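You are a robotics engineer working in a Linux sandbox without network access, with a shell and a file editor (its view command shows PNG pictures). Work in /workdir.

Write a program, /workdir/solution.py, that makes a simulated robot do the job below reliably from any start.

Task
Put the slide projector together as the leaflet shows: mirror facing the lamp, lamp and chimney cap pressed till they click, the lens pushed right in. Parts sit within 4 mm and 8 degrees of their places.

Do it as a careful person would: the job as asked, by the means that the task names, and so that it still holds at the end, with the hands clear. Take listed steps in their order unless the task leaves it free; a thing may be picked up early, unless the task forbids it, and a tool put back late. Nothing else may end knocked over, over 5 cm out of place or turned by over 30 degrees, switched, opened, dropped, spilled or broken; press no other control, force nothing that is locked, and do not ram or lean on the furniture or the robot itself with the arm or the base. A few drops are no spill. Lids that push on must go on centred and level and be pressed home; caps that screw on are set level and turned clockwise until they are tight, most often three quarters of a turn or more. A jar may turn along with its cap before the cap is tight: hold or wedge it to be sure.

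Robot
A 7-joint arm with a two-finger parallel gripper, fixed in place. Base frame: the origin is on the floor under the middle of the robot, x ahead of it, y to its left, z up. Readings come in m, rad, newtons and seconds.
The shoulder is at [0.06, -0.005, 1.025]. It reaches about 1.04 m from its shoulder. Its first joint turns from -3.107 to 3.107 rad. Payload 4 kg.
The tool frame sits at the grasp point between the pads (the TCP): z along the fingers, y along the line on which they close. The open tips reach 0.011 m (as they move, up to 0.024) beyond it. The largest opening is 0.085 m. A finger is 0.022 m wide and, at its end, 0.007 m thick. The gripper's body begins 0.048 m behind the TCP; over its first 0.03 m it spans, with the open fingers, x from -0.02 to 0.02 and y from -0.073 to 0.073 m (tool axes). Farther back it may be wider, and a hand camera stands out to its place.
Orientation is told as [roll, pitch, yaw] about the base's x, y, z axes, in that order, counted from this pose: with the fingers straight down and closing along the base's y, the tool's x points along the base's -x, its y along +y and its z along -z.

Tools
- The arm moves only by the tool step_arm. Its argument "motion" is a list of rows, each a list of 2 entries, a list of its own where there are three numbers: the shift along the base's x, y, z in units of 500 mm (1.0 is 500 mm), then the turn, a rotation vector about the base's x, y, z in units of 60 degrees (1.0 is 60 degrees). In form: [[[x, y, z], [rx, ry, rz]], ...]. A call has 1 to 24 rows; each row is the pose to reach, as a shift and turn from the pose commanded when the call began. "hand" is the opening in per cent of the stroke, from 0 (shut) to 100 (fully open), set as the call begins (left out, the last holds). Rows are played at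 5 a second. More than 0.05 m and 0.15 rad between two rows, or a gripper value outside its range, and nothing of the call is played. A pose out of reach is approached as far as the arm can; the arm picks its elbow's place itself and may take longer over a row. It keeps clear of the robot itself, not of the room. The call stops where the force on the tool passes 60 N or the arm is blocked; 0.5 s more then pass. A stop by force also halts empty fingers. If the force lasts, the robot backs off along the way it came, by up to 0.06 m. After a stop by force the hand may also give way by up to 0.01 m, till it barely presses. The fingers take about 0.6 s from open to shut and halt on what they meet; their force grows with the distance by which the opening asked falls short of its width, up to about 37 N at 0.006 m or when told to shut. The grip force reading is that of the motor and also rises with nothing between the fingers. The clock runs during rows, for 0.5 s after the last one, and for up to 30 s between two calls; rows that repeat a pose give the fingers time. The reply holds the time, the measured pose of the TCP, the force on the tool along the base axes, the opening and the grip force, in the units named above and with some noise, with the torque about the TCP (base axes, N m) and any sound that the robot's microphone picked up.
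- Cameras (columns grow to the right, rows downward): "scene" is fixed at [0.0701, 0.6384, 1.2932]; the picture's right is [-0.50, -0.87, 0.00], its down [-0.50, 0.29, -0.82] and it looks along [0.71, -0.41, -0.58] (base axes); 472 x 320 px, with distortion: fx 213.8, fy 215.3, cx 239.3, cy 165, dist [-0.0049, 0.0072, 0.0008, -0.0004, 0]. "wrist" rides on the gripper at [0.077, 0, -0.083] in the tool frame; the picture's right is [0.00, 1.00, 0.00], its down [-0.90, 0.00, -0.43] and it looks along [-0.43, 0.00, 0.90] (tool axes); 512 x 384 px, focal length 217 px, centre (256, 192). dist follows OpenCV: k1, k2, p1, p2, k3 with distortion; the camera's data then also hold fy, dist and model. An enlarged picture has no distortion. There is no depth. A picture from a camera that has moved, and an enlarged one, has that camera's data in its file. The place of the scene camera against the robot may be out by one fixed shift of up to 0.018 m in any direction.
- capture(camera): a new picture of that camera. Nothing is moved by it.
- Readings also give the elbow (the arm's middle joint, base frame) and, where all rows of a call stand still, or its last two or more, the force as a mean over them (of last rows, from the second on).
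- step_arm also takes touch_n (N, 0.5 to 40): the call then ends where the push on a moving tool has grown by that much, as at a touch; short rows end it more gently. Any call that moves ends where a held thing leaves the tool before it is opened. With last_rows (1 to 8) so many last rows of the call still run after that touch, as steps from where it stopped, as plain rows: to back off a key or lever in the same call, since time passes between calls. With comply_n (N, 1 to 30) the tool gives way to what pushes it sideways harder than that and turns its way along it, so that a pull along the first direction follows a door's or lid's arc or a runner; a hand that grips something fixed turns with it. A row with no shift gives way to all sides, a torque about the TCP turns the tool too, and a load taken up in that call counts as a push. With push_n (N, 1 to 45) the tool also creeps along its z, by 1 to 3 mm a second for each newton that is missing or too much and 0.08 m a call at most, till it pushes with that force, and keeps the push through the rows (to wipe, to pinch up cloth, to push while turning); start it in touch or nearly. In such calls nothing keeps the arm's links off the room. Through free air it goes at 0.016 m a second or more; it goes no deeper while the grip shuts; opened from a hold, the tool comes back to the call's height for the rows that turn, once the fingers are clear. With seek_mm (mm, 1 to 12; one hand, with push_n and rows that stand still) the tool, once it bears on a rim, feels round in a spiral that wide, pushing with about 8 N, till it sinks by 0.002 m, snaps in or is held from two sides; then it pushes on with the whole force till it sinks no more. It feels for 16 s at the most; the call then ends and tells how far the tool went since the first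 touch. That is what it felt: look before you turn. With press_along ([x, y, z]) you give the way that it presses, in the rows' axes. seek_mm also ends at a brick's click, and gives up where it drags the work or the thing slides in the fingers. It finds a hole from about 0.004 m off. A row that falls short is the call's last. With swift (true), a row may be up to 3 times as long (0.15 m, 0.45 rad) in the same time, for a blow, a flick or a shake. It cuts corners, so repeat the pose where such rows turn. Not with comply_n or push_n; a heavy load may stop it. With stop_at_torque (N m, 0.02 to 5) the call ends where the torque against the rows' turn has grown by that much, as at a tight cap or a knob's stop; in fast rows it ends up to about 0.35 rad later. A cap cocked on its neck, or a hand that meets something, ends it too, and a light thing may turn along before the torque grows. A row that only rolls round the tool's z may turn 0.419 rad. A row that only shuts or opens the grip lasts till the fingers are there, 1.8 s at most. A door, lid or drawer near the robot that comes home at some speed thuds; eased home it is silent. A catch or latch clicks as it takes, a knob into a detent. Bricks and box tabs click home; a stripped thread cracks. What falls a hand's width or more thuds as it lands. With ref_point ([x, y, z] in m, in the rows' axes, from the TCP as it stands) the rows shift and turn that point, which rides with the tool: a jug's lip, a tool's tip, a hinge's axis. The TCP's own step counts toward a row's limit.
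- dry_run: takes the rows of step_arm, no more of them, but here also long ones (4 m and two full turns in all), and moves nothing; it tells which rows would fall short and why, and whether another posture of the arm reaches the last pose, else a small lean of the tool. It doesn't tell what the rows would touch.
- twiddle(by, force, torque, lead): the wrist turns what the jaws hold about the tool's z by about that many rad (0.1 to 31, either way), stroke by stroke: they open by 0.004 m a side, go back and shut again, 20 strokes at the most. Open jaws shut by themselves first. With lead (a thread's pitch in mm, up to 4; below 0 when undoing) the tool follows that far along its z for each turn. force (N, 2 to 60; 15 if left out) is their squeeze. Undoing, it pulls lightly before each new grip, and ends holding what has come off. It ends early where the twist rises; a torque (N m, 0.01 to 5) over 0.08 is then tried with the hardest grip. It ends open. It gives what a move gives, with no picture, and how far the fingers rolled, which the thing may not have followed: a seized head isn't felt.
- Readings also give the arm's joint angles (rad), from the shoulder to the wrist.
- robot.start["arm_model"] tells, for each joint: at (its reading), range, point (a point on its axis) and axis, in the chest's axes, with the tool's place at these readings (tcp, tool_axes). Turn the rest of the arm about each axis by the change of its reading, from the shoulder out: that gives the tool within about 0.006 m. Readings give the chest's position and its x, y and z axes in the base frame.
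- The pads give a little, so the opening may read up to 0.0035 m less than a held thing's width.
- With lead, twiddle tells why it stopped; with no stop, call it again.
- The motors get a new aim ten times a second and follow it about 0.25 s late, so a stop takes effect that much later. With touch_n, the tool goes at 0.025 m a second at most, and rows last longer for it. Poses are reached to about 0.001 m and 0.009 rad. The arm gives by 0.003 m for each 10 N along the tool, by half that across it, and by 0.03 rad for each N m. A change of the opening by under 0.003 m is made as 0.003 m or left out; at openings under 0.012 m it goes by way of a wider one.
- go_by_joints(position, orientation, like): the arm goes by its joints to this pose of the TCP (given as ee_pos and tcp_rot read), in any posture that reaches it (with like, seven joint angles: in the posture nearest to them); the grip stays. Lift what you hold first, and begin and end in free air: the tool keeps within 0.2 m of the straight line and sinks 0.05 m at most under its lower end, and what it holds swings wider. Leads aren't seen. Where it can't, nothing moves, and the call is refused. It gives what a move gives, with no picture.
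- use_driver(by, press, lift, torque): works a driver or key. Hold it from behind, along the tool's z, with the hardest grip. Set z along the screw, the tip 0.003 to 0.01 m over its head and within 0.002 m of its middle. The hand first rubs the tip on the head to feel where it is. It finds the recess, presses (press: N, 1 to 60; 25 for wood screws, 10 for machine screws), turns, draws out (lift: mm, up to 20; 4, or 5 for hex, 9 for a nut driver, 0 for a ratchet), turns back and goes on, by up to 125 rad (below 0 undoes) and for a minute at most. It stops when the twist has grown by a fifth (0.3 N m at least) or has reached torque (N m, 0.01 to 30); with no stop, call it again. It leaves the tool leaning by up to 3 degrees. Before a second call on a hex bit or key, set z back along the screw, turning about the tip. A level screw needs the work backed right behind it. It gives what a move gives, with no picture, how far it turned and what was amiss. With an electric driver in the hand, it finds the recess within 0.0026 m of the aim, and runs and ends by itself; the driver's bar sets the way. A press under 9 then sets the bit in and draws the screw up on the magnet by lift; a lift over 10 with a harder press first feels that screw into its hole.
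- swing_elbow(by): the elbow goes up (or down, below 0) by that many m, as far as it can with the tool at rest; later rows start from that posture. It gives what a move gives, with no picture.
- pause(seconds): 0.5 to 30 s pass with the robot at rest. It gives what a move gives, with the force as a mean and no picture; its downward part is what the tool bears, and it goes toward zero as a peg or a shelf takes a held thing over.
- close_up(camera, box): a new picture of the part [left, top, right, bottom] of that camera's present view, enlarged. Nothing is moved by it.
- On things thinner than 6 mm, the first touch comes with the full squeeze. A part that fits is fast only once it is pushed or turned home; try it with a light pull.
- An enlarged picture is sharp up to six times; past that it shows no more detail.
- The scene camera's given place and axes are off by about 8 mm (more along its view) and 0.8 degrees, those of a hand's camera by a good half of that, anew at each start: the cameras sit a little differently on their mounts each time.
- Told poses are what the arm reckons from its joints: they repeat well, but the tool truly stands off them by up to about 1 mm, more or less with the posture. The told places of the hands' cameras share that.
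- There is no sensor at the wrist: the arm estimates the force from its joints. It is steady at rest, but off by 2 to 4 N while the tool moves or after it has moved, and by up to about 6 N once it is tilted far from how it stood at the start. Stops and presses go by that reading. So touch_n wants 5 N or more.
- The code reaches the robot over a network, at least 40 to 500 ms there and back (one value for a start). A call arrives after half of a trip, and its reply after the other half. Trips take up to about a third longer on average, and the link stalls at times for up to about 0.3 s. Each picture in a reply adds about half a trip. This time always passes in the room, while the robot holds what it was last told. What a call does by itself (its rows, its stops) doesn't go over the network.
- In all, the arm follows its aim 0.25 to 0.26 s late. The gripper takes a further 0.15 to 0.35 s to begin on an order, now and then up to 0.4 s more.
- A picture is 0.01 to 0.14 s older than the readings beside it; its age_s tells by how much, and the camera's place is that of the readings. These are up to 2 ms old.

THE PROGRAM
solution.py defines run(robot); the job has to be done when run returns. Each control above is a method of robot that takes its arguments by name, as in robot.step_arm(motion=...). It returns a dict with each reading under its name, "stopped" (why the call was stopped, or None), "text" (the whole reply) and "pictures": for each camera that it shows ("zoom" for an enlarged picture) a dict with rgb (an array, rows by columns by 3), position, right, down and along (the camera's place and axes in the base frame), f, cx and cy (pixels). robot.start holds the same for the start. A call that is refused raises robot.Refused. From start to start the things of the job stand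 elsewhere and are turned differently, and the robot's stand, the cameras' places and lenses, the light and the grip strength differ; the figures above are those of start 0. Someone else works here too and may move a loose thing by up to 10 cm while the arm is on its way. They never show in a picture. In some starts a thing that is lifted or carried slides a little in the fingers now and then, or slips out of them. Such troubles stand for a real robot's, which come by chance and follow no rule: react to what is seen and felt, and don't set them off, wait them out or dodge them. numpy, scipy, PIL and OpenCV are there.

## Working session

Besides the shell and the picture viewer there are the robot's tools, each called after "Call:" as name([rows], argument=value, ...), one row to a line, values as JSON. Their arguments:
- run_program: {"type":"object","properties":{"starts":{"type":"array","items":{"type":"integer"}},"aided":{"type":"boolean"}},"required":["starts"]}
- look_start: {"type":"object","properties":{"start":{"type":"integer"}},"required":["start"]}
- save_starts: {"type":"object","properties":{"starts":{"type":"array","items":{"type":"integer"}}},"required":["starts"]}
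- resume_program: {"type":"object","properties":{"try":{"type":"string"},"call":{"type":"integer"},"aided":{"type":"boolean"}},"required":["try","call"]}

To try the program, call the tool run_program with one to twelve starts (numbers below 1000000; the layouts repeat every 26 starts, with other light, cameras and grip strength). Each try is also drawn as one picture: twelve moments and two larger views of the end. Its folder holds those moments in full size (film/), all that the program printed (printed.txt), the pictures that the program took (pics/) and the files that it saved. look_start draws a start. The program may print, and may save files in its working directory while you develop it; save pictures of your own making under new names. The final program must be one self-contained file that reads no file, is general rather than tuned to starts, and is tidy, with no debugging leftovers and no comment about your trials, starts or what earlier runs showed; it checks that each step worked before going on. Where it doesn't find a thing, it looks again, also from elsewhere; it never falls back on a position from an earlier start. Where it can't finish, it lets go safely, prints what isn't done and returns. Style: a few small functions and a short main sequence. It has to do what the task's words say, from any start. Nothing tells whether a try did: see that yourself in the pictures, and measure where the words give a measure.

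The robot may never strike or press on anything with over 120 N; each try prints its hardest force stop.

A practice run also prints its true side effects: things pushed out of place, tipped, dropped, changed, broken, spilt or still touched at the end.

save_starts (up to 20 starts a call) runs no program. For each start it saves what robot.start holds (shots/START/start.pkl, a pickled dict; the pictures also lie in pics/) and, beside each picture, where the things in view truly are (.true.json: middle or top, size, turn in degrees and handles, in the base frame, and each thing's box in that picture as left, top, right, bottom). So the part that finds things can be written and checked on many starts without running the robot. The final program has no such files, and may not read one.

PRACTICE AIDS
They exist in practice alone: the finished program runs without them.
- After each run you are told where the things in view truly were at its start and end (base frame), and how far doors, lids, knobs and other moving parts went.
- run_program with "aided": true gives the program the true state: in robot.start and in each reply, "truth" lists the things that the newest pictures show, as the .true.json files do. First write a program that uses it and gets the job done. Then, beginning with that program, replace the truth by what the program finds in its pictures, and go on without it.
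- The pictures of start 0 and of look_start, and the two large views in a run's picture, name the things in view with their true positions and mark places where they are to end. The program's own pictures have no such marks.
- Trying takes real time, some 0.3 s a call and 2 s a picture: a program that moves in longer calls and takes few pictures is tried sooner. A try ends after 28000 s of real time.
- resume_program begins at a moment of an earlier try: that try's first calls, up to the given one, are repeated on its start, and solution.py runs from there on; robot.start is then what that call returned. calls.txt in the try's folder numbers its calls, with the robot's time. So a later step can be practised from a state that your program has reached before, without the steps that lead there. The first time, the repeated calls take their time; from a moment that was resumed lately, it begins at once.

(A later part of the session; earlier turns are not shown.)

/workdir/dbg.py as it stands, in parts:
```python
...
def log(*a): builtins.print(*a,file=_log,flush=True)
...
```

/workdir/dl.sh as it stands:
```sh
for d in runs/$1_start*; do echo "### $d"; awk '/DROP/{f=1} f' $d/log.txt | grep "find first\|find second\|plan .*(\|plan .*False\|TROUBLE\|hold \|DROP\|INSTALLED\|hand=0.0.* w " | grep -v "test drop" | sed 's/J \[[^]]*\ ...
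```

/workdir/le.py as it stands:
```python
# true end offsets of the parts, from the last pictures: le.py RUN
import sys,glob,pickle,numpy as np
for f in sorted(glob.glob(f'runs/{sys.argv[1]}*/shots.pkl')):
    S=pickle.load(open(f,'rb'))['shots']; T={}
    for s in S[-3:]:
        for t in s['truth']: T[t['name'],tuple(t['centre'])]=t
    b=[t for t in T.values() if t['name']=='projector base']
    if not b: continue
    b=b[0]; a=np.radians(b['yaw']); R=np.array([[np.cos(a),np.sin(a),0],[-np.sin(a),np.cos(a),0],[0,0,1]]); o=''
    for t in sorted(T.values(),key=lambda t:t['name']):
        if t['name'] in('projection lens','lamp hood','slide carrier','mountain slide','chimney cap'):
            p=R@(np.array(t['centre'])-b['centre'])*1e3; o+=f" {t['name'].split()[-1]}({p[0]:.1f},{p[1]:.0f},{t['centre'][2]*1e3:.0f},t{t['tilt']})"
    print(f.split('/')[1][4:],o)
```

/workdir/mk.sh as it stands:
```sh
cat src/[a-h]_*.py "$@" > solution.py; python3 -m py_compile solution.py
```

```bash
cd /workdir; sh dl.sh 035 26
```

```text
### runs/035_start1
 DROP first slide
 #90 228.7s 2 hand=0.0 [ 480.7 -325.8 896.8] [ -7. 9. 103.] F [-0.3 -1.1 -0.4] w 0.0 
 find first slide 1 True 0.38 level err [-0.6 0.7 -0.4] yaw 179.3 tilt 0.1/90 9.8s
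 plan first slide True (3, 0.225, ([-0. , -0.3, -1. ]), 'slide carrier', (0.47)) 0.1s
 #117 289.3s 2 hand=0.0 [ 483.7 -433.9 795. ] [ 0. 15. -99.] F [ 0.3 -2.2 -1.5] w 2.7 
 hold first slide slid [0.9 0.1 4. ] err [ 0.7 -0.2 -1.4] ] yaw -179.9 tilt 2.0/93
 hold first slide slid [-0.1 -0.3 6. ] err [ 2.6 0.4 -5. ] 5] yaw 179.9 tilt 0.5/91
 INSTALLED first slide [0.5 0.8 0.8] False
 plan second slide True (3, 0.0, ([-0. , -0.3, -1. ]), 'slide carrier', (0.34)) 0.0s
 #135 329.2s 2 hand=0.0 [ 654.7 -130.5 794.8] [ 0. 15. 22.] F [-1.1 -1.4 -0.8] w 2.7 
 DROP second slide
 #143 346.6s 2 hand=0.0 [ 515.1 -206.7 923.7] [ 16. 16. -158.] F [ 0.3 -0.8 0.6] w 0.0 
 find second slide 1 True 0.70 level err [-0.2 0.5 0.6] yaw 155.7 tilt 89.9/90 11.6s
 #168 406.2s 2 hand=0.0 [773.5 135. 828.7] [ -0. 15. -159.] F [ 2.9 -1.6 -0.3] w 52.1 
 #180 428.2s 2 hand=0.0 [750.6 134.2 828.3] [ 0. 15. -158.] F [0.1 1.2 0.2] w 52.1 
 plan second slide False (49.6, 1.91, ([-0.7, 0. , -0.7]), 'slide block', (3.85)) 0.4s
 #193 459.9s 2 hand=0.0 [ 548.4 -199.7 762.6] [ -0. -45. 51.] F [ 2.4 -0.8 1.5] w 50.0 
 hold second slide slid [-0.4 0.2 0.4] err [-0.2 -0.2 -0.8] ] yaw -179.8 tilt 0.4/90
 hold second slide slid [-1. -0.1 0.4] err [ 0.5 0.2 -0.9] ] yaw -179.7 tilt 0.2/90
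 plan second slide True (3, 0.0, ([ 0., 0., -1.]), 'slide carrier', (0.0)) 0.0s
 #213 504.4s 2 hand=0.0 [ 653.4 -130. 796.7] [ 1. -0. -159.] F [-1. -1.4 0.6] w 2.7 
 hold second slide slid [0.1 0.1 0.5] err [ 0. -0.3 0.2] ] yaw -179.8 tilt 0.6/90
 hold second slide slid [-0.2 0.4 0.4] err [ 0.4 -0.5 0.1] ] yaw -179.4 tilt 0.8/90
 INSTALLED second slide [ 1.2 -0.2 0.8] False
### runs/035_start16
 DROP first slide
 #71 192.5s 2 hand=0.0 [ 480.1 -325.6 895.7] [ 6. 7. -176.] F [-0.4 -1.1 1.5] w 0.0 
 find first slide 1 True 0.41 level err [-110.9 -382.2 -4.4] yaw 22.6 tilt 180.0/0 8.5s
 plan first slide False (49.6, 1.91, ([0.9, 0. , 0.5]), 'table', (3.78)) 5.0s
 !! TROUBLE the first slide lies the other way round
 find first slide 0 True 0.40 level err [-108.7 -382.6 -4.4] yaw -157.9 tilt 179.9/0 0.2s
 plan first slide False (49.6, 1.91, ([-0.9, 0. , 0.5]), 'table', (3.83)) 4.1s
 #114 312.8s 2 hand=0.0 [ 577.2 -717.6 766. ] [-0. 60. 90.] F [ 0.5 -0.8 -0.3] w 0.0 
 !! TROUBLE the first slide is not between the fingers
 find first slide 1 True 0.32 level err [-128.2 -382.6 -4.2] yaw 21.5 tilt 179.9/0 7.9s
 find second slide 1 True 0.27 slide block err [ 1.2 -0.4 -0.3] yaw 0.2 tilt 0.2/0 11.4s
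 plan first slide False (49.6, 1.91, ([0.9, 0. , 0.5]), 'table', (3.85)) 4.6s
 #151 426.9s 2 hand=0.0 [ 551.3 -717.4 766.2] [-0. 60. 90.] F [-1.6 -1.4 -0.7] w 0.0 
 !! TROUBLE the first slide is not between the fingers
 !! TROUBLE it failed too often
 plan second slide True (3, 0.0, ([ 0. , 0.3, -1. ]), 'slide carrier', (0.24)) 0.0s
 #161 450.7s 2 hand=0.0 [ 679.7 -357.8 794.8] [ 0. 15. 158.] F [-1.6 -0.2 -0.2] w 2.7 
 DROP second slide
 #167 465.9s 2 hand=0.0 [ 480.6 -326.3 889.4] [ 19. 7. -147.] F [-0.6 -0.4 0. ] w 0.0 
 find second slide 1 True 0.43 level err [-145.3 -334.4 763.6] yaw 93.7 tilt 179.9/90 6.5s
 plan second slide False (49.6, 1.91, ([0.9, 0. , 0.5]), 'table', (14.07)) 4.8s
 !! TROUBLE the second slide lies the other way round
 find second slide 0 True 0.40 level err [-143.5 -334.3 763.6] yaw -87.1 tilt 0.1/90 0.2s
 plan second slide False (49.6, 1.91, ([-0.9, 0. , -0.5]), 'table', (14.44)) 7.4s
 #210 588.4s 2 hand=0.0 [ 582.8 -717.5 766.4] [-1. 60. 89.] F [ 0.4 0.2 -0.8] w 0.0 
 !! TROUBLE the second slide is not between the fingers
### runs/035_start3
 DROP first slide
 #66 150.9s 2 hand=0.0 [486.9 129. 930.2] [ 4. 4. -121.] F [-0.3 -1. -2.9] w 0.0 
 find first slide 1 True 0.58 level err [ 0.6 -0.5 0.6] yaw 52.7 tilt 90.1/90 11.7s
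 plan first slide False None 5.0s
 !! TROUBLE the first slide cannot be brought home from where it is
 find first slide 1 True 0.67 level err [ 0.6 -0.6 0.7] yaw 61.0 tilt 89.9/90 12.3s
 plan first slide False (49.6, 1.91, ([ 0.7, 0. , -0.7]), 'slide block', (4.73)) 0.3s
 #110 255.0s 2 hand=0.0 [577. 245. 762.7] [ 0. 45. -111.] F [-2.3 -5.6 1.7] w 50.2 
 hold first slide slid [-0.2 0.3 0.2] err [ 1.9 -0.6 -0.4] 1. ] yaw 0.6 tilt 0.4/90
 hold first slide slid [-0.3 -0.6 -0.1] err [2. 0.3 0. ] 1.4] yaw 0.7 tilt 0.4/90
 plan first slide True (3, 0.225, ([ 0., 0., -1.]), 'slide carrier', (0.32)) 0.1s
 #128 295.4s 2 hand=0.0 [ 576.7 -218.1 799.4] [ -0. -0. 164.] F [ 0.3 -1.1 -1.1] w 2.7 
 hold first slide slid [-1.8 -1. -0.9] err [ 1.5 1. -0.2] 0.2] yaw 0.1 tilt 0.2/90
 hold first slide slid [-1.2 -1.2 -0.8] err [ 1. 1.1 -1. ] 1. ] yaw 0.0 tilt 0.2/90
 INSTALLED first slide [ 0.4 -1.1 1.2] False
 plan second slide True (3, 0.0, ([ 0., 0., -1.]), 'slide carrier', (0.0)) 0.0s
 #146 334.0s 2 hand=0.0 [ 565.8 -254.4 794.8] [ -0. -0. 165.] F [ 0.7 -0.8 -0.6] w 2.7 
 DROP second slide
 #152 346.6s 2 hand=0.0 [486.9 129.1 901.8] [-12. 6. 135.] F [-1.2 -2.6 -1.9] w 0.0 
 find second slide 1 True 0.65 level err [ 1.1 -0.5 0.8] yaw -157.5 tilt 90.0/90 11.3s
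 plan second slide False None 2.0s
 !! TROUBLE the second slide cannot be brought home from where it is
 find second slide 1 True 0.65 level err [ 1.1 -0.7 0.5] yaw 31.5 tilt 90.1/90 11.1s
 plan second slide False None 2.2s
 !! TROUBLE the second slide cannot be brought home from where it is
 find second slide 1 True 0.62 level err [ 0.9 -0.7 0.4] yaw -73.1 tilt 90.1/90 11.2s
### runs/035_start8
 DROP first slide
 #68 163.8s 2 hand=0.0 [ 528.9 -172.1 911.2] [ 8. 4. -138.] F [-0.2 0.2 -0.9] w 0.0 
 find first slide 1 True 0.69 level err [ 0. -0.2 0.6] yaw 73.7 tilt 89.9/90 11.1s
 plan first slide False (49.6, 1.91, ([ 0.9, -0. , -0.5]), 'slide carrier', (4.99)) 0.2s
 #94 226.6s 2 hand=0.0 [550.2 -80.1 764.3] [ 0. -30. -58.] F [ 1. -2.4 3.5] w 50.2 
 hold first slide slid [-0.4 1.4 -0.2] err [ 0.3 -1. -0.4] 4] yaw -179.5 tilt 1.3/1
 hold first slide slid [-0.8 1.2 -0.1] err [ 0.7 -0.8 -0.5] .9] yaw 180.0 tilt 0.3/0
 INSTALLED first slide [0.3 0.4 0.3] False
 plan second slide True (3, 0.0, ([ 0., 0., -1.]), 'slide carrier', (0.0)) 0.0s
 #114 268.7s 2 hand=0.0 [ 612. -387.3 795.7] [ 0. 0. -164.] F [ 0. -1.7 2.6] w 2.7 
 DROP second slide
 #121 283.8s 2 hand=0.0 [522.3 94. 902.9] [ -2. 22. -173.] F [ 2.1 -2.1 -0.2] w 0.0 
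 find second slide 1 True 0.65 level err [ 0.2 -0.8 0.6] yaw -86.1 tilt 90.0/90 12.2s
 plan second slide False None 7.5s
 !! TROUBLE the second slide cannot be brought home from where it is
 find second slide 1 True 0.69 level err [ 0.2 -0.8 0.7] yaw -18.3 tilt 90.0/90 13.0s
 plan second slide False None 7.1s
 !! TROUBLE the second slide cannot be brought home from where it is
 find second slide 1 True 0.71 level err [ 0.3 -0.9 0.5] yaw 167.0 tilt 90.0/90 11.6s
 plan second slide False None 6.9s
 !! TROUBLE the second slide cannot be brought home from where it is
 !! TROUBLE it failed too often
```

```bash
cd /workdir; sh mk.sh dbg.py
```

```text
(no output)
```

Call:
run_program(starts=[54,56,58,61,64,65,66,67,70,71,73,75], aided=true)

```text
start 54: the program ran to its end; ended at 627 s after 275 calls; force stops 0; side effects: none; picture: runs/036_start54/film.png
truly, at the start (base frame, m): projector base middle [0.68, 0.089, 0.782], turned 26.0 degrees; lamp mirror middle [0.54, 0.372, 0.779], turned -90.0 degrees; condenser lens middle [0.54, 0.41, 0.779], turned -90.0 degrees; heat filter middle [0.54, 0.296, 0.779], turned -90.0 degrees; condenser lens middle [0.54, 0.334, 0.779], turned -90.0 degrees; lamp hood middle [0.749, 0.468, 0.785], turned 93.0 degrees; slide carrier middle [0.599, -0.152, 0.773], turned -54.0 degrees; mountain slide middle [0.635, -0.182, 0.769], turned -54.0 degrees; mountain slide middle [0.658, -0.213, 0.769], turned -54.0 degrees; projection lens middle [0.692, -0.259, 0.781], turned -54.0 degrees; projector lamp middle [0.759, 0.279, 0.753], turned 167.0 degrees; chimney cap middle [0.895, -0.138, 0.751], turned 85.0 degrees; optics block middle [0.54, 0.338, 0.75], turned -90.0 degrees
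truly, at the end (base frame, m): projector base middle [0.68, 0.089, 0.782], turned 26.0 degrees; lamp hood middle [0.646, 0.073, 0.809], turned 26.0 degrees; slide carrier middle [0.753, 0.089, 0.777], turned 26.0 degrees; mountain slide middle [0.739, 0.117, 0.794], turned 26.0 degrees; mountain slide middle [0.767, 0.061, 0.794], turned 26.0 degrees; projection lens middle [0.782, 0.139, 0.793], turned 26.0 degrees; chimney cap middle [0.62, 0.06, 0.858], turned -178.0 degrees; optics block middle [0.54, 0.338, 0.75], turned -90.0 degrees; slide block middle [0.653, -0.206, 0.754], turned -54.0 degrees

start 56: the program ran to its end; ended at 790 s after 350 calls; force stops 0; side effects: none; picture: runs/036_start56/film.png
truly, at the start (base frame, m): projector base middle [0.529, 0.025, 0.782], turned 150.0 degrees; lamp mirror middle [0.513, 0.425, 0.779], turned -124.0 degrees; condenser lens middle [0.534, 0.457, 0.779], turned -124.0 degrees; heat filter middle [0.47, 0.362, 0.779], turned -124.0 degrees; condenser lens middle [0.492, 0.394, 0.779], turned -124.0 degrees; lamp hood middle [0.646, 0.315, 0.785], turned 86.0 degrees; slide carrier middle [0.536, -0.204, 0.773], turned -119.0 degrees; mountain slide middle [0.523, -0.25, 0.769], turned -119.0 degrees; mountain slide middle [0.505, -0.283, 0.769], turned -119.0 degrees; projection lens middle [0.477, -0.333, 0.781], turned -119.0 degrees; projector lamp middle [0.488, 0.226, 0.752], turned 112.0 degrees; chimney cap middle [0.726, -0.048, 0.751], turned 163.0 degrees; optics block middle [0.494, 0.397, 0.75], turned -124.0 degrees
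truly, at the end (base frame, m): projector base middle [0.491, -0.032, 0.782], turned 153.0 degrees; lamp hood middle [0.524, -0.049, 0.809], turned 153.0 degrees; slide carrier middle [0.446, 0.026, 0.777], turned 153.0 degrees; mountain slide middle [0.432, -0.001, 0.794], turned 153.0 degrees; mountain slide middle [0.46, 0.053, 0.794], turned 153.0 degrees; projection lens middle [0.389, 0.02, 0.793], turned 153.0 degrees; chimney cap middle [0.55, -0.062, 0.858], turned -171.0 degrees; slide block middle [0.509, -0.275, 0.754], turned -119.0 degrees

start 58: the program ran to its end; ended at 657 s after 279 calls; force stops 0; side effects: none; picture: runs/036_start58/film.png
truly, at the start (base frame, m): projector base middle [0.613, 0.039, 0.782], turned 123.0 degrees; lamp mirror middle [0.452, 0.335, 0.779], turned -100.0 degrees; condenser lens middle [0.458, 0.372, 0.779], turned -100.0 degrees; heat filter middle [0.439, 0.26, 0.779], turned -100.0 degrees; condenser lens middle [0.445, 0.297, 0.779], turned -100.0 degrees; lamp hood middle [0.85, 0.333, 0.785], turned -126.0 degrees; slide carrier middle [0.468, -0.208, 0.773], turned -85.0 degrees; mountain slide middle [0.483, -0.252, 0.769], turned -85.0 degrees; mountain slide middle [0.487, -0.29, 0.769], turned -85.0 degrees; projection lens middle [0.492, -0.347, 0.781], turned -85.0 degrees; projector lamp middle [0.617, 0.276, 0.753], turned 153.0 degrees; chimney cap middle [0.619, -0.253, 0.751], turned 138.0 degrees; slide block middle [0.486, -0.282, 0.754], turned -85.0 degrees; projector leaflet middle [0.85, -0.069, 0.873], turned -92.0 degrees
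truly, at the end (base frame, m): projector base middle [0.613, 0.039, 0.782], turned 123.0 degrees; lamp hood middle [0.633, 0.008, 0.809], turned 123.0 degrees; slide carrier middle [0.602, 0.111, 0.777], turned 123.0 degrees; mountain slide middle [0.577, 0.094, 0.794], turned 123.0 degrees; mountain slide middle [0.628, 0.128, 0.794], turned 123.0 degrees; projection lens middle [0.551, 0.134, 0.793], turned 123.0 degrees; chimney cap middle [0.65, -0.017, 0.858], turned 124.0 degrees; optics block middle [0.446, 0.301, 0.75], turned -100.0 degrees; projector leaflet middle [0.85, -0.069, 0.873], turned -92.0 degrees

start 61: the program ran to its end; ended at 643 s after 256 calls; force stops 0; side effects: none; picture: runs/036_start61/film.png
truly, at the start (base frame, m): projector base middle [0.685, 0.089, 0.782], turned -166.0 degrees; lamp mirror middle [0.639, 0.383, 0.779], turned -113.0 degrees; condenser lens middle [0.654, 0.418, 0.779], turned -113.0 degrees; heat filter middle [0.609, 0.313, 0.779], turned -113.0 degrees; condenser lens middle [0.624, 0.348, 0.779], turned -113.0 degrees; lamp hood middle [0.828, 0.483, 0.785], turned -149.0 degrees; slide carrier middle [0.593, -0.118, 0.773], turned -78.0 degrees; mountain slide middle [0.613, -0.16, 0.769], turned -78.0 degrees; mountain slide middle [0.621, -0.197, 0.769], turned -78.0 degrees; projection lens middle [0.633, -0.253, 0.781], turned -78.0 degrees; projector lamp middle [0.51, 0.41, 0.752], turned 175.0 degrees; chimney cap middle [0.793, -0.038, 0.751], turned 103.0 degrees; slide block middle [0.62, -0.189, 0.754], turned -78.0 degrees
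truly, at the end (base frame, m): projector base middle [0.685, 0.089, 0.782], turned -166.0 degrees; condenser lens middle [0.66, 0.083, 0.784], turned -166.0 degrees; lamp hood middle [0.721, 0.098, 0.809], turned -166.0 degrees; slide carrier middle [0.614, 0.104, 0.777], turned -167.0 degrees; mountain slide middle [0.621, 0.074, 0.794], turned -167.0 degrees; mountain slide middle [0.607, 0.134, 0.794], turned -167.0 degrees; projection lens middle [0.574, 0.062, 0.793], turned -166.0 degrees; chimney cap middle [0.75, 0.105, 0.858], turned 158.0 degrees; slide block middle [0.62, -0.188, 0.754], turned -78.0 degrees

start 64: the program ran to its end; ended at 649 s after 256 calls; force stops 0; side effects: none; picture: runs/036_start64/film.png
truly, at the start (base frame, m): projector base middle [0.57, -0.029, 0.782], turned -56.0 degrees; lamp mirror middle [0.482, 0.277, 0.779], turned -86.0 degrees; condenser lens middle [0.48, 0.315, 0.779], turned -86.0 degrees; heat filter middle [0.487, 0.201, 0.779], turned -86.0 degrees; condenser lens middle [0.484, 0.239, 0.779], turned -86.0 degrees; lamp hood middle [0.722, 0.288, 0.785], turned 125.0 degrees; slide carrier middle [0.516, -0.248, 0.773], turned -107.0 degrees; mountain slide middle [0.513, -0.294, 0.769], turned -107.0 degrees; mountain slide middle [0.502, -0.331, 0.769], turned -107.0 degrees; projection lens middle [0.484, -0.385, 0.781], turned -107.0 degrees; projector lamp middle [0.587, 0.318, 0.753], turned 13.0 degrees; chimney cap middle [0.684, -0.234, 0.751], turned 123.0 degrees; optics block middle [0.484, 0.243, 0.75], turned -86.0 degrees
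truly, at the end (base frame, m): projector base middle [0.57, -0.029, 0.782], turned -56.0 degrees; heat filter middle [0.568, -0.027, 0.784], turned -55.0 degrees; condenser lens middle [0.586, -0.051, 0.784], turned -56.0 degrees; lamp hood middle [0.55, 0.0, 0.809], turned -56.0 degrees; slide carrier middle [0.582, -0.102, 0.777], turned -55.0 degrees; mountain slide middle [0.607, -0.084, 0.794], turned -55.0 degrees; mountain slide middle [0.557, -0.12, 0.794], turned -55.0 degrees; projection lens middle [0.635, -0.124, 0.793], turned -56.0 degrees; chimney cap middle [0.534, 0.025, 0.858], turned -58.0 degrees; optics block middle [0.485, 0.243, 0.75], turned -86.0 degrees; slide block middle [0.504, -0.323, 0.754], turned -107.0 degrees

start 65: the program ran to its end; ended at 826 s after 310 calls; force stops 0; side effects: none; picture: runs/036_start65/film.png
truly, at the start (base frame, m): projector base middle [0.585, 0.061, 0.782], turned -92.0 degrees; lamp mirror middle [0.462, 0.38, 0.779], turned -88.0 degrees; condenser lens middle [0.461, 0.418, 0.779], turned -88.0 degrees; heat filter middle [0.465, 0.304, 0.779], turned -88.0 degrees; condenser lens middle [0.464, 0.342, 0.779], turned -88.0 degrees; lamp hood middle [0.763, 0.326, 0.785], turned -112.0 degrees; slide carrier middle [0.507, -0.249, 0.773], turned -84.0 degrees; mountain slide middle [0.523, -0.293, 0.769], turned -84.0 degrees; mountain slide middle [0.527, -0.331, 0.769], turned -84.0 degrees; projection lens middle [0.533, -0.388, 0.781], turned -84.0 degrees; projector lamp middle [0.617, 0.228, 0.753], turned -83.0 degrees; chimney cap middle [0.51, -0.132, 0.751], turned 87.0 degrees; optics block middle [0.463, 0.346, 0.75], turned -88.0 degrees
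truly, at the end (base frame, m): projector base middle [0.585, 0.061, 0.782], turned -92.0 degrees; heat filter middle [0.585, 0.063, 0.784], turned -91.0 degrees; condenser lens middle [0.585, 0.035, 0.784], turned -92.0 degrees; lamp hood middle [0.586, 0.097, 0.809], turned -92.0 degrees; slide carrier middle [0.552, -0.004, 0.777], turned -92.0 degrees; mountain slide middle [0.583, -0.005, 0.794], turned -92.0 degrees; mountain slide middle [0.521, -0.004, 0.794], turned -92.0 degrees; projection lens middle [0.581, -0.053, 0.793], turned -92.0 degrees; chimney cap middle [0.587, 0.126, 0.858], turned -139.0 degrees; projector leaflet middle [0.864, -0.02, 0.873], turned -91.0 degrees; optics block middle [0.468, 0.346, 0.75], turned -88.0 degrees

start 66: the program ran to its end; ended at 698 s after 266 calls; force stops 0; side effects: none; picture: runs/036_start66/film.png
truly, at the start (base frame, m): projector base middle [0.566, 0.15, 0.782], turned -33.0 degrees; lamp mirror middle [0.536, 0.445, 0.779], turned -98.0 degrees; condenser lens middle [0.541, 0.483, 0.779], turned -98.0 degrees; heat filter middle [0.526, 0.37, 0.779], turned -98.0 degrees; condenser lens middle [0.531, 0.407, 0.779], turned -98.0 degrees; lamp hood middle [0.785, 0.461, 0.785], turned -77.0 degrees; slide carrier middle [0.565, -0.186, 0.773], turned -104.0 degrees; mountain slide middle [0.564, -0.232, 0.769], turned -104.0 degrees; mountain slide middle [0.555, -0.269, 0.769], turned -104.0 degrees; projection lens middle [0.541, -0.325, 0.781], turned -104.0 degrees; projector lamp middle [0.422, 0.351, 0.753], turned -134.0 degrees; chimney cap middle [0.506, -0.017, 0.751], turned 97.0 degrees; optics block middle [0.531, 0.411, 0.75], turned -98.0 degrees
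truly, at the end (base frame, m): projector base middle [0.566, 0.15, 0.782], turned -33.0 degrees; heat filter middle [0.566, 0.151, 0.784], turned -33.0 degrees; condenser lens middle [0.589, 0.136, 0.784], turned -33.0 degrees; lamp hood middle [0.535, 0.17, 0.809], turned -33.0 degrees; slide carrier middle [0.605, 0.089, 0.777], turned -33.0 degrees; mountain slide middle [0.622, 0.115, 0.794], turned -33.0 degrees; mountain slide middle [0.588, 0.062, 0.794], turned -33.0 degrees; projection lens middle [0.662, 0.089, 0.793], turned -33.0 degrees; chimney cap middle [0.51, 0.186, 0.858], turned -33.0 degrees; optics block middle [0.532, 0.411, 0.75], turned -98.0 degrees

start 67: the program ran to its end; ended at 717 s after 296 calls; force stops 0; side effects: none; picture: runs/036_start67/film.png
truly, at the start (base frame, m): projector base middle [0.484, -0.002, 0.782], turned -87.0 degrees; lamp mirror middle [0.5, 0.342, 0.779], turned -113.0 degrees; condenser lens middle [0.515, 0.377, 0.779], turned -113.0 degrees; heat filter middle [0.47, 0.272, 0.779], turned -113.0 degrees; condenser lens middle [0.485, 0.307, 0.779], turned -113.0 degrees; lamp hood middle [0.711, 0.152, 0.785], turned -6.0 degrees; slide carrier middle [0.489, -0.29, 0.773], turned -77.0 degrees; mountain slide middle [0.51, -0.332, 0.769], turned -77.0 degrees; mountain slide middle [0.519, -0.369, 0.769], turned -77.0 degrees; projection lens middle [0.532, -0.425, 0.781], turned -77.0 degrees; projector lamp middle [0.508, 0.169, 0.753], turned 76.0 degrees; chimney cap middle [0.73, -0.252, 0.751], turned -24.0 degrees; slide block middle [0.517, -0.36, 0.754], turned -77.0 degrees
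truly, at the end (base frame, m): projector base middle [0.484, -0.002, 0.782], turned -86.0 degrees; heat filter middle [0.484, 0.0, 0.784], turned -87.0 degrees; condenser lens middle [0.486, -0.027, 0.784], turned -86.0 degrees; lamp hood middle [0.482, 0.034, 0.809], turned -86.0 degrees; slide carrier middle [0.457, -0.069, 0.777], turned -87.0 degrees; mountain slide middle [0.488, -0.067, 0.794], turned -87.0 degrees; mountain slide middle [0.426, -0.072, 0.794], turned -87.0 degrees; projection lens middle [0.491, -0.115, 0.793], turned -86.0 degrees; chimney cap middle [0.48, 0.064, 0.858], turned 108.0 degrees

start 70: the program ran to its end; ended at 773 s after 309 calls; force stops 0; side effects: none; picture: runs/036_start70/film.png
truly, at the start (base frame, m): projector base middle [0.624, 0.086, 0.782], turned 128.0 degrees; lamp mirror middle [0.661, 0.393, 0.779], turned -84.0 degrees; condenser lens middle [0.657, 0.43, 0.779], turned -84.0 degrees; heat filter middle [0.669, 0.317, 0.779], turned -84.0 degrees; condenser lens middle [0.665, 0.355, 0.779], turned -84.0 degrees; lamp hood middle [0.953, 0.366, 0.785], turned -22.0 degrees; slide carrier middle [0.569, -0.112, 0.773], turned -93.0 degrees; mountain slide middle [0.578, -0.158, 0.769], turned -93.0 degrees; mountain slide middle [0.576, -0.196, 0.769], turned -93.0 degrees; projection lens middle [0.573, -0.253, 0.781], turned -93.0 degrees; projector lamp middle [0.564, 0.275, 0.753], turned -48.0 degrees; chimney cap middle [0.799, 0.053, 0.751], turned 170.0 degrees; slide block middle [0.576, -0.187, 0.754], turned -93.0 degrees
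truly, at the end (base frame, m): projector base middle [0.624, 0.086, 0.782], turned 128.0 degrees; heat filter middle [0.626, 0.084, 0.784], turned 128.0 degrees; condenser lens middle [0.608, 0.106, 0.783], turned 128.0 degrees; lamp hood middle [0.647, 0.056, 0.809], turned 128.0 degrees; slide carrier middle [0.608, 0.157, 0.777], turned 128.0 degrees; mountain slide middle [0.584, 0.139, 0.794], turned 128.0 degrees; mountain slide middle [0.633, 0.177, 0.794], turned 128.0 degrees; projection lens middle [0.553, 0.175, 0.793], turned 128.0 degrees; chimney cap middle [0.665, 0.033, 0.858], turned 144.0 degrees; slide block middle [0.576, -0.189, 0.754], turned -93.0 degrees

start 71: the program ran to its end; ended at 543 s after 260 calls; force stops 0; side effects: none; picture: runs/036_start71/film.png
truly, at the start (base frame, m): projector base middle [0.674, 0.064, 0.782], turned -61.0 degrees; lamp mirror middle [0.534, 0.36, 0.779], turned -92.0 degrees; condenser lens middle [0.535, 0.398, 0.779], turned -92.0 degrees; heat filter middle [0.532, 0.285, 0.779], turned -92.0 degrees; condenser lens middle [0.533, 0.322, 0.779], turned -92.0 degrees; lamp hood middle [0.883, 0.31, 0.785], turned 172.0 degrees; slide carrier middle [0.593, -0.169, 0.773], turned -69.0 degrees; mountain slide middle [0.62, -0.207, 0.769], turned -69.0 degrees; mountain slide middle [0.633, -0.243, 0.769], turned -69.0 degrees; projection lens middle [0.654, -0.297, 0.781], turned -69.0 degrees; projector lamp middle [0.703, 0.283, 0.752], turned -157.0 degrees; chimney cap middle [0.826, -0.119, 0.751], turned 95.0 degrees; slide block middle [0.63, -0.235, 0.754], turned -69.0 degrees
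truly, at the end (base frame, m): projector base middle [0.674, 0.065, 0.782], turned -61.0 degrees; lamp hood middle [0.656, 0.098, 0.809], turned -61.0 degrees; slide carrier middle [0.678, -0.007, 0.777], turned -62.0 degrees; mountain slide middle [0.705, 0.008, 0.794], turned -61.0 degrees; mountain slide middle [0.651, -0.022, 0.794], turned -62.0 degrees; projection lens middle [0.729, -0.035, 0.793], turned -61.0 degrees; chimney cap middle [0.642, 0.124, 0.858], turned -86.0 degrees; optics block middle [0.533, 0.326, 0.75], turned -92.0 degrees

start 73: the program ran to its end; ended at 625 s after 269 calls; force stops 0; side effects: none; picture: runs/036_start73/film.png
truly, at the start (base frame, m): projector base middle [0.616, 0.111, 0.782], turned 127.0 degrees; lamp mirror middle [0.539, 0.406, 0.779], turned -99.0 degrees; condenser lens middle [0.545, 0.444, 0.779], turned -99.0 degrees; heat filter middle [0.528, 0.331, 0.779], turned -99.0 degrees; condenser lens middle [0.534, 0.369, 0.779], turned -99.0 degrees; lamp hood middle [0.811, 0.243, 0.785], turned 87.0 degrees; slide carrier middle [0.5, -0.129, 0.773], turned -74.0 degrees; mountain slide middle [0.524, -0.169, 0.769], turned -74.0 degrees; mountain slide middle [0.534, -0.206, 0.769], turned -74.0 degrees; projection lens middle [0.551, -0.261, 0.781], turned -74.0 degrees; projector lamp middle [0.636, 0.396, 0.753], turned -61.0 degrees; chimney cap middle [0.779, -0.13, 0.751], turned 91.0 degrees; optics block middle [0.534, 0.373, 0.75], turned -99.0 degrees
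truly, at the end (base frame, m): projector base middle [0.616, 0.111, 0.782], turned 127.0 degrees; heat filter middle [0.618, 0.109, 0.784], turned 127.0 degrees; condenser lens middle [0.601, 0.131, 0.784], turned 127.0 degrees; lamp hood middle [0.638, 0.081, 0.809], turned 127.0 degrees; slide carrier middle [0.601, 0.182, 0.777], turned 127.0 degrees; mountain slide middle [0.577, 0.164, 0.794], turned 127.0 degrees; mountain slide middle [0.626, 0.201, 0.794], turned 127.0 degrees; projection lens middle [0.547, 0.202, 0.793], turned 127.0 degrees; chimney cap middle [0.656, 0.058, 0.858], turned -130.0 degrees; slide block middle [0.532, -0.198, 0.754], turned -74.0 degrees; optics block middle [0.535, 0.372, 0.75], turned -99.0 degrees

start 75: the program ran to its end; ended at 625 s after 279 calls; force stops 0; side effects: none; picture: runs/036_start75/film.png
truly, at the start (base frame, m): projector base middle [0.793, 0.04, 0.782], turned 161.0 degrees; lamp mirror middle [0.665, 0.285, 0.779], turned -90.0 degrees; condenser lens middle [0.666, 0.323, 0.779], turned -90.0 degrees; heat filter middle [0.665, 0.209, 0.779], turned -90.0 degrees; condenser lens middle [0.665, 0.247, 0.779], turned -90.0 degrees; lamp hood middle [0.736, 0.449, 0.785], turned 140.0 degrees; slide carrier middle [0.727, -0.267, 0.773], turned -125.0 degrees; mountain slide middle [0.71, -0.31, 0.769], turned -125.0 degrees; mountain slide middle [0.688, -0.341, 0.769], turned -125.0 degrees; projection lens middle [0.655, -0.388, 0.781], turned -125.0 degrees; projector lamp middle [0.569, 0.238, 0.752], turned -91.0 degrees; chimney cap middle [0.749, -0.171, 0.751], turned 13.0 degrees; optics block middle [0.665, 0.251, 0.75], turned -90.0 degrees
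truly, at the end (base frame, m): projector base middle [0.793, 0.04, 0.782], turned 161.0 degrees; condenser lens middle [0.768, 0.048, 0.783], turned 161.0 degrees; lamp hood middle [0.828, 0.027, 0.809], turned 161.0 degrees; slide carrier middle [0.741, 0.091, 0.777], turned 161.0 degrees; mountain slide middle [0.73, 0.062, 0.794], turned -19.0 degrees; mountain slide middle [0.751, 0.121, 0.794], turned -19.0 degrees; projection lens middle [0.685, 0.077, 0.793], turned 161.0 degrees; chimney cap middle [0.856, 0.018, 0.858], turned 60.0 degrees; optics block middle [0.665, 0.251, 0.75], turned -90.0 degrees
```

```bash
cd /workdir; python3 cm.py 036 | sed 's/lamp\.[12][0-9]([^)]*) *//g' | cut -c1-900; python3 le.py 036; grep -h "PRINT" runs/036*/log.txt | cut -c1-80 | sort | uniq -c
```

```text
## start54 lamp: 12* mirr: mirr.64(5,0°)<slid[-1.0,1.0,4.4]err[0.4,-0.8,0.5]> mirr.63(5,1°)<slid[-0.4,0.3,3.6]err[0.1,-0.1,1.5]> heat filt: S12[1.6,-0.3,3.6] f:hood-.00 f:chimcap-.00 hood: base.26(1,0°) 12 chim cap: 12* firs slid: S firs.56(4,2°) |press firs.62(5,1°) firs.62(5,2°) seco slid: 1 base.25(0,0°) |press[1.6,-0.1,0.5] lens:  END 915s
## start56 lamp: base.07(2,0°) !!the base is not where it was!! f:base-.03 lamp: 123* mirr: S mirr.61(4,2°) rear cond: [0.4,-1.6,1.0] heat filt: S12 f:optibloc-.00 f:hood-.02 hood: 12 chim cap: 123* slid carr: 1 seco slid:  seco.27(0,0°) lens:   !!the lens sits askew!! f:slidbloc+.18 f:lens-.11 !!the lens is not in sight!! f:slidbloc+.18 f:lens-.08 !!the lens is not in sight!! lens: PLAN- PLAN- !!the lens cannot be brought home from where it!! f:slidbloc+.18 f:lens+.10 lens:[3.8,0.3,1.1] f:optibloc-.00 END 1179s
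## start58 lamp: 12* heat filt: S123 heat.72(5,2°) heat.71(5,1°) hood: 12[1.7,-0.7,1.4] chim cap: 123* slid carr: 1 seco slid:  seco.62(4,1°) |press lens:  END 908s
## start61 lamp: 123* heat filt: S12 f:hood-.00 hood: [0.8,-1.8,1.8] chim cap: 12* slid carr: 1 firs slid:  |press lens:  END 864s
## start64 lamp: 1* mirr: mirr.76(4,0°)<slid[0.9,-0.3,3.5]err[-0.7,0.2,0.6]> mirr.68(4,0°) heat filt:<slid[0.9,-0.6,3.9]err[-0.0,0.7,-0.6]><slid[0.8,-1.0,3.7]err[0.1,1.1,-0.5]> S12 hood: 12[0.2,2.1,1.1] chim cap: S* seco slid:<slid[0.0,-0.7,4.9]err[0.9,0.7,-2.1]><slid[-0.4,-0.0,5.0]err[1.6,0.1,-2.7]>  seco.64(5,1°) lens:  END 874s
## start65 f:leaf+.18 lamp: 12* mirr: 123 mirr.71(4,2°) mirr.71(4,2°) fron cond: !!row 5: the held thing left the tool!! fron cond:<slid[-0.4,-0.4,6.1]err[0.2,0.3,-5.8]> 123 heat filt: S12 hood: 12 chim cap: chim.00(0,0°) !!the chimney cap is not where it was!! chim cap: * slid carr: 1 lens: S END 1063s
## start66 lamp: 123* heat filt: S12 |press[0.8,2.1,3.3] chim cap: 12* slid carr: 1 firs slid: S[1.1,2.0,1.2] seco slid: S1 lens:  base.29(0,0°) END 946s
## start67 lamp: !!row 5: the held thing left the tool!! lamp: <slid[-3.6,0.2,2.8]err[2.8,-0.6,-2.7]><slid[-2.7,0.2,3.1]err[2.0,-0.7,-3.1]> S*[0.3,-3.4,0.3] mirr: S mirr.64(3,5°) mirr.65(2,5°) !!the mirror sits askew!! mirr:[3.4,2.4,5.3] heat filt: S chim cap: S12* slid carr: 1 firs slid:<slid[-2.3,-0.9,-0.2]err[2.6,0.8,-2.2]> seco slid:<slid[-2.0,-1.2,4.5]err[2.7,1.2,-2.2]><slid[-2.3,-0.8,5.1]err[3.8,0.6,-4.7]> lens:  END 972s
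## start70 lamp: PLAN> 123*[0.3,-3.0,0.2] mirr:  |press heat filt: 12 hood: PLAN>  [1.8,0.6,0.6] chim cap: 123* slid carr: 1 lens:  END 992s
## start71 lamp: 12*[0.4,-1.9,0.9] rear cond: 123 rear.57(4,1°) rear.57(4,1°) heat filt: 12[0.9,2.4,0.6] hood: 12 chim cap: 12* firs slid: [0.8,1.9,1.0] lens:  END 801s
## start73 lamp: 12* heat filt: 12 hood: 12 chim cap: 12* slid carr: 1 firs slid: S seco slid: S lens:  END 881s
## start75 lamp: 12*[0.9,-4.8,1.3] heat filt: 12 f:hood+.19 hood: 12[0.7,1.9,0.4] chim cap: 123* firs slid: S !!the first slide sits askew!! firs slid:[4.4,8.4,0.8] seco slid: S1 lens:  END 911s
start54  cap(-66.6,0,858,t0) hood(-37.6,1,809,t0) slide(65.3,-1,794,t0) slide(65.9,-63,794,t2) lens(113.6,0,793,t2) carrier(65.6,-32,777,t0)
start56  cap(-66.2,-0,858,t0) hood(-37.1,0,809,t0) slide(66.6,-1,794,t0) slide(66.2,-62,794,t0) lens(114.5,-0,793,t6) carrier(66.4,-31,777,t0)
start58  cap(-67.1,-1,858,t0) hood(-36.9,0,809,t0) slide(65.7,0,794,t0) slide(66.5,-61,794,t0) lens(113.4,0,793,t5) carrier(66.4,-30,777,t0)
start61  cap(-66.9,0,858,t0) hood(-37.1,-0,809,t0) slide(65.7,-1,794,t0) slide(64.8,-63,794,t0) lens(114.2,-1,793,t1) carrier(65.3,-32,777,t0)
start64  cap(-64.9,0,858,t0) hood(-35.2,-0,809,t0) slide(66.3,-0,794,t0) slide(68.2,-62,794,t0) lens(115.1,1,793,t0) carrier(67.2,-31,777,t0)
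start65  cap(-65.0,-0,858,t0) hood(-36.0,-0,809,t0) slide(66.0,0,794,t0) slide(67.2,-62,794,t0) lens(114.1,-0,793,t5) carrier(66.1,-31,777,t0)
start66  cap(-66.6,-0,858,t0) hood(-36.9,-0,809,t0) slide(66.0,1,794,t0) slide(66.4,-62,794,t0) lens(113.7,1,793,t2) carrier(65.9,-30,777,t0)
start67  cap(-66.1,1,858,t0) hood(-36.1,1,809,t0) slide(65.1,-1,794,t0) slide(65.8,-63,794,t0) lens(113.2,-1,793,t5) carrier(65.0,-32,777,t0)
start70  cap(-67.0,0,858,t0) hood(-37.8,0,809,t0) slide(66.4,-1,794,t0) slide(66.2,-63,794,t0) lens(113.8,1,793,t2) carrier(65.8,-31,777,t0)
start71  cap(-67.1,1,858,t0) hood(-37.6,0,809,t0) slide(64.9,-1,794,t0) slide(64.9,-62,794,t0) lens(114.1,-0,793,t7) carrier(64.9,-31,777,t0)
start73  cap(-66.4,-0,858,t0) hood(-37.2,0,809,t0) slide(65.8,-1,794,t0) slide(65.9,-62,794,t0) lens(114.2,0,793,t2) carrier(65.7,-31,777,t0)
start75  cap(-66.7,0,858,t0) hood(-37.3,1,809,t0) slide(66.7,-0,794,t0) slide(66.1,-63,794,t0) lens(114.2,0,793,t1) carrier(65.8,-31,777,t0)
     12   PRINT The projector is put together.
      2   PRINT Trouble: the arm stopped: stopped in row 5: the held thing left the tool
      1   PRINT Trouble: the base is not where it was
      1   PRINT Trouble: the chimney cap is not where it was
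      1   PRINT Trouble: the first slide sits askew
      1   PRINT Trouble: the lens cannot be brought home from where it is
      2   PRINT Trouble: the lens is not in sight
      1   PRINT Trouble: the lens sits askew
      1   PRINT Trouble: the mirror sits askew
```

```bash
cd /workdir; cat > lg2.sh <<'E'
# lg2.sh RUN 'start pattern' nlines : from first insert after the pattern
awk "/$2/{g=1} g&&/^   insert/{f=1} f" runs/$1/log.txt | grep -v "seen base\|seen slide b\|seen optics\| pic$\|fit .* base\|fit .*block\|^   /\(put\|inspect\|survey\|recover\)" | sed 's/J \[[^]]*\]//; s/  */ /g; s/the force on the tool changed.*//' | cut -c1-170 | head -$3
E
sh lg2.sh 036_start56 '== lens' 14; echo; sh lg2.sh 036_start54 '== first' 28; echo;  sh lg2.sh 036_start75 '== first' 16; echo; sh lg2.sh 036_start67 '== mirror' 14;  echo; sh lg2.sh 036_start61 '== first' 24
```

```text
 insert
 #263 583.8s 3 touch_n=7 [365.4 32.9 807.1] [ -0. 14. -27.] F [-2. 0.3 -0.2] w 39.7 stopped in row 3: 
 #264 584.8s 2 touch_n=10 [365.4 32.8 807. ] [ -0. 14. -27.] F [-8.6 5.6 1.5] w 39.7 
 /insert [0.8 3.1 0.4]
 #265 586.5s 2 hand=63.0 [365.4 32.8 807. ] [ -0. 14. -27.] F [-1. -1.4 -1.6] w 53.1 
 #266 588.1s 5 [370.4 31.1 847. ] [ -0. 14. -27.] F [-0.4 -0.5 -0.6] w 53.1 
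 inspect
 fit 0.51 [-3. 1.5 -0.3 0.4 0.6 -0.3] 85 lens
 fit 0.50 [-0.3 0.2 -0. 0.3 0.5 -0.2] 85 lens
 fit 0.49 [-0.3 -0.4 -0.7 0.4 0.3 -0.3] 85 lens
 seen lens err [1.5 0.9 0.7] yaw -2.8 tilt 89.2/2 0.5s
 plan lens True (39.5, 0.55, array([0.9, 0.2, 0.3]), 'base', np.float64(1.1)) 0.2s
 pick
 #268 591.4s 4 [370.3 43.1 919.7] [-16. 15. -31.] F [-0.3 -0.4 -0.4] w 53.1 

 insert
 #211 481.4s 2 touch_n=7 [737.9 122.4 860.3] [ -0. 14. 117.] F [ 0.8 -0.6 -0.9] w 2.7 stopped in row 1: 
 #212 501.2s 2 push_n=10 seek_mm=4 [740. 120.9 832.2] [ 1. 17. 116.] F [0.5 1.1 0.5] w 2.7 the tool went since the first touch: [0.0013, -0.002, -0.0281] stopped in row 2
 /insert [ 3.7 10.2 3.3]
 #213 502.6s 2 hand=18.8 [738.5 120.2 833.2] [ 1. 16. 116.] F [-4.7 -1. 1.8] w 16.0 
 #214 504.2s 5 [740.8 121.1 872.2] [ 1. 17. 116.] F [ 0.5 -0.2 -1.9] w 16.0 
 inspect
 fit 0.47 [ 0.1 -0.1 0. 0.1 -0.1 -0.1] 227 slide carrier
 seen slide carrier err [ 0.6 0.4 -0.6] yaw 0.2 tilt 0.2/0 0.2s
 fit 0.49 [ 0.1 -0.5 1. 0.6 0.1 -0.6] 48 first slide
 fit 0.56 [ 0.7 -1.4 -3.7 2.1 1.3 -0.3] 48 first slide
 fit 0.53 [-0.2 -0.1 -0.1 0.2 -1.1 0.7] 68 first slide
 seen first slide err [ 1.7 -1.9 6.8] yaw 0.4 tilt 2.4/0 0.4s
 press
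 #216 507.4s 2 hand=0.0 [740.8 121.1 872. ] [ 1. 17. 116.] F [ 0.5 -0.1 -1.7] w 0.0 
 #217 511.3s 15 touch_n=14 [737.7 111.1 871.3] [ -3. 15. -155.] F [ 0.9 -1.1 -1. ] w 0.0 
 fit 0.53 [ 0.1 -0.1 0. 0.2 0.1 -0.2] 255 slide carrier
 seen slide carrier err [ 0.4 0.8 -0.6] yaw 0.1 tilt 0.3/0 0.3s
 #219 513.3s 2 [736.3 111.4 859.3] [ -3. 15. -155.] F [ 1.7 -1.7 0. ] w 0.0 
 #220 515.2s 2 touch_n=6 [736.9 112.2 842.3] [ -3. 15. -155.] F [ 0.9 -1.3 0.5] w 0.0 stopped in row 1: 
 #221 516.8s 5 [736.3 112. 881.8] [ -3. 15. -155.] F [ 2.7 -0.6 -1.7] w 0.0 
 inspect
 fit 0.50 [-0. -0. -0. 0. 0. -0.] 275 slide carrier
 seen slide carrier err [ 0.4 0.6 -0.6] yaw 0.1 tilt 0.3/0 0.3s
 fit 0.61 [-0.3 0.3 1.3 -0. 0.1 -0.1] 47 first slide
 fit 0.62 [-0.3 1. 5. 0.8 0.2 -0.3] 47 first slide
 fit 0.62 [-1. 1.3 4.9 -2.5 -0.7 -0.3] 47 first slide
 seen first slide err [0.5 0.9 1.9] yaw -0.1 tilt 0.2/0 0.5s

 insert
 #210 461.2s 2 touch_n=7 [729.3 56.1 861.3] [ 0. 14. -109.] F [-1.2 1. 1. ] w 2.8 stopped in row 1: 
 #211 469.5s 2 push_n=10 seek_mm=4 [729.2 59.6 832. ] [ 1. 14. -109.] F [-0.7 1.2 2.7] w 2.8 the tool went since the first touch: [-0.0003, 0.0034, -0.0294] stopped in ro
 /insert [3.4 7.9 0.7]
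 #212 471.1s 2 hand=18.8 [731.3 58.4 832.6] [ 1. 14. -109.] F [ 2.9 -0.3 0.7] w 15.5 
 #213 472.8s 5 [728.1 60.1 871.8] [ 1. 14. -109.] F [-1. 1.7 -0.7] w 16.1 
 inspect
 fit 0.54 [ 0. 0.3 0. -0.3 0.3 -0. ] 221 slide carrier
 seen slide carrier err [-0.3 -0.9 -0.8] yaw 0.3 tilt 0.4/0 0.2s
 fit 0.47 [ 0. 0.2 -0. -1.2 -0. -0.3] 58 first slide
 fit 0.39 [-0.1 0.1 0.1 -0.3 -0.4 -0.3] 66 first slide
 fit 0.55 [ 0.3 0.8 0.4 -0.2 0.2 -0. ] 48 first slide
 seen first slide err [1.1 3.2 8.8] yaw 0.0 tilt 1.2/0 0.4s
 !! TROUBLE the first slide sits askew
 PRINT Trouble: the first slide sits askew
 recover

 insert
 #84 229.6s 2 touch_n=7 [479.8 98. 828.4] [ 0. 0. -87.] F [-2. 3.2 -1.8] w 50.0 stopped in row 1: 
 #85 247.9s 2 push_n=10 seek_mm=4 [475.9 95.4 813.6] [ 2. 1. -86.] F [10.9 -1.5 5.7] w 50.0 the tool went since the first touch: [-0.0035, -0.0028, 0.0004]
 /insert [ 3.5 -0.4 2.4]
 #86 250.0s 2 hand=75.0 [476.2 95.4 813.7] [ 2. 1. -86.] F [-0.7 0.5 -0.5] w 63.5 
 #87 251.8s 5 [464.9 96.1 847.7] [ 1. 1. -86.] F [-1.4 3. -2.3] w 63.5 
 inspect
 fit 0.64 [-0.9 1.9 2.6 0.3 -5.2 0. ] 94 mirror
 fit 0.65 [-1.1 2.2 2.5 0.8 -5. -0.2] 94 mirror
 fit 0.64 [ 1.4 3.2 2.8 -0.6 -2.9 -0.8] 94 mirror
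 seen mirror err [ 0.4 0.4 -0.6] yaw -0.7 tilt 5.2/6 0.6s
 !! TROUBLE the mirror sits askew
 PRINT Trouble: the mirror sits askew
 recover

 insert
 #201 504.8s 2 touch_n=7 [620.9 74.6 841.6] [ -0. 1. 104.] F [ 0.6 -0.2 0.5] w 2.7 
 /insert [ 0.3 16.9 0.3]
 #202 506.6s 2 hand=18.8 [620.9 74.5 841.7] [ -0. 1. 104.] F [0.5 0. 0.6] w 16.0 
 #203 508.5s 5 [620.2 74.5 881.4] [ -0. 1. 104.] F [ 1.3 -1. -1.7] w 16.0 
 inspect
 fit 0.51 [-0.6 0.3 0. 0.1 0.9 0.1] 254 slide carrier
 seen slide carrier err [-0. -0.5 -0.5] yaw -0.2 tilt 0.9/0 0.3s
 fit 0.54 [ 0.2 -0.5 0.1 0.9 0.9 0. ] 60 first slide
 fit 0.59 [ 0.1 -0.4 0.7 0.8 0.6 0.2] 72 first slide
 fit 0.56 [ 0.1 -0. 0.1 0.1 0.1 0. ] 72 first slide
 seen first slide err [ 0.1 -1.3 18.4] yaw -0.2 tilt 0.5/0 0.4s
 press
 #205 512.5s 2 hand=0.0 [620.2 74.4 881.2] [ -0. 1. 104.] F [ 1.4 -1. -1.7] w 0.0 
 #206 516.6s 15 touch_n=14 [621.9 74.6 882.8] [ 0. 0. -136.] F [ 0.7 0.2 -0.1] w 0.0 
 #207 520.4s 14 touch_n=14 [622.3 72.1 884.1] [ 0. 1. -31.] F [ 0.4 0. -1. ] w 0.0 
 fit 0.46 [ 0.1 0.1 -0. 0. -0.3 -0.1] 275 slide carrier
 seen slide carrier err [-0.4 0.6 -0.5] yaw -0.3 tilt 0.6/0 0.3s
 #209 523.4s 2 [621.4 73.1 872. ] [ -0. 1. -31.] F [ 0.3 0.8 -0.1] w 0.0 
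 #210 526.1s 2 touch_n=6 [622.3 74.4 842.4] [ -0. 1. -31.] F [ 0.2 -0.4 0. ] w 0.0 stopped in row 2: 
 #211 528.0s 5 [622.4 74.3 882.3] [ 0. 1. -31.] F [-0.9 -0.3 -1.4] w 0.0 
 inspect
 fit 0.59 [ 0.4 -0. -0. -0.1 -0.5 0. ] 264 slide carrier
 seen slide carrier err [-0. 0.4 -0.6] yaw -0.3 tilt 0.6/0 0.3s
```

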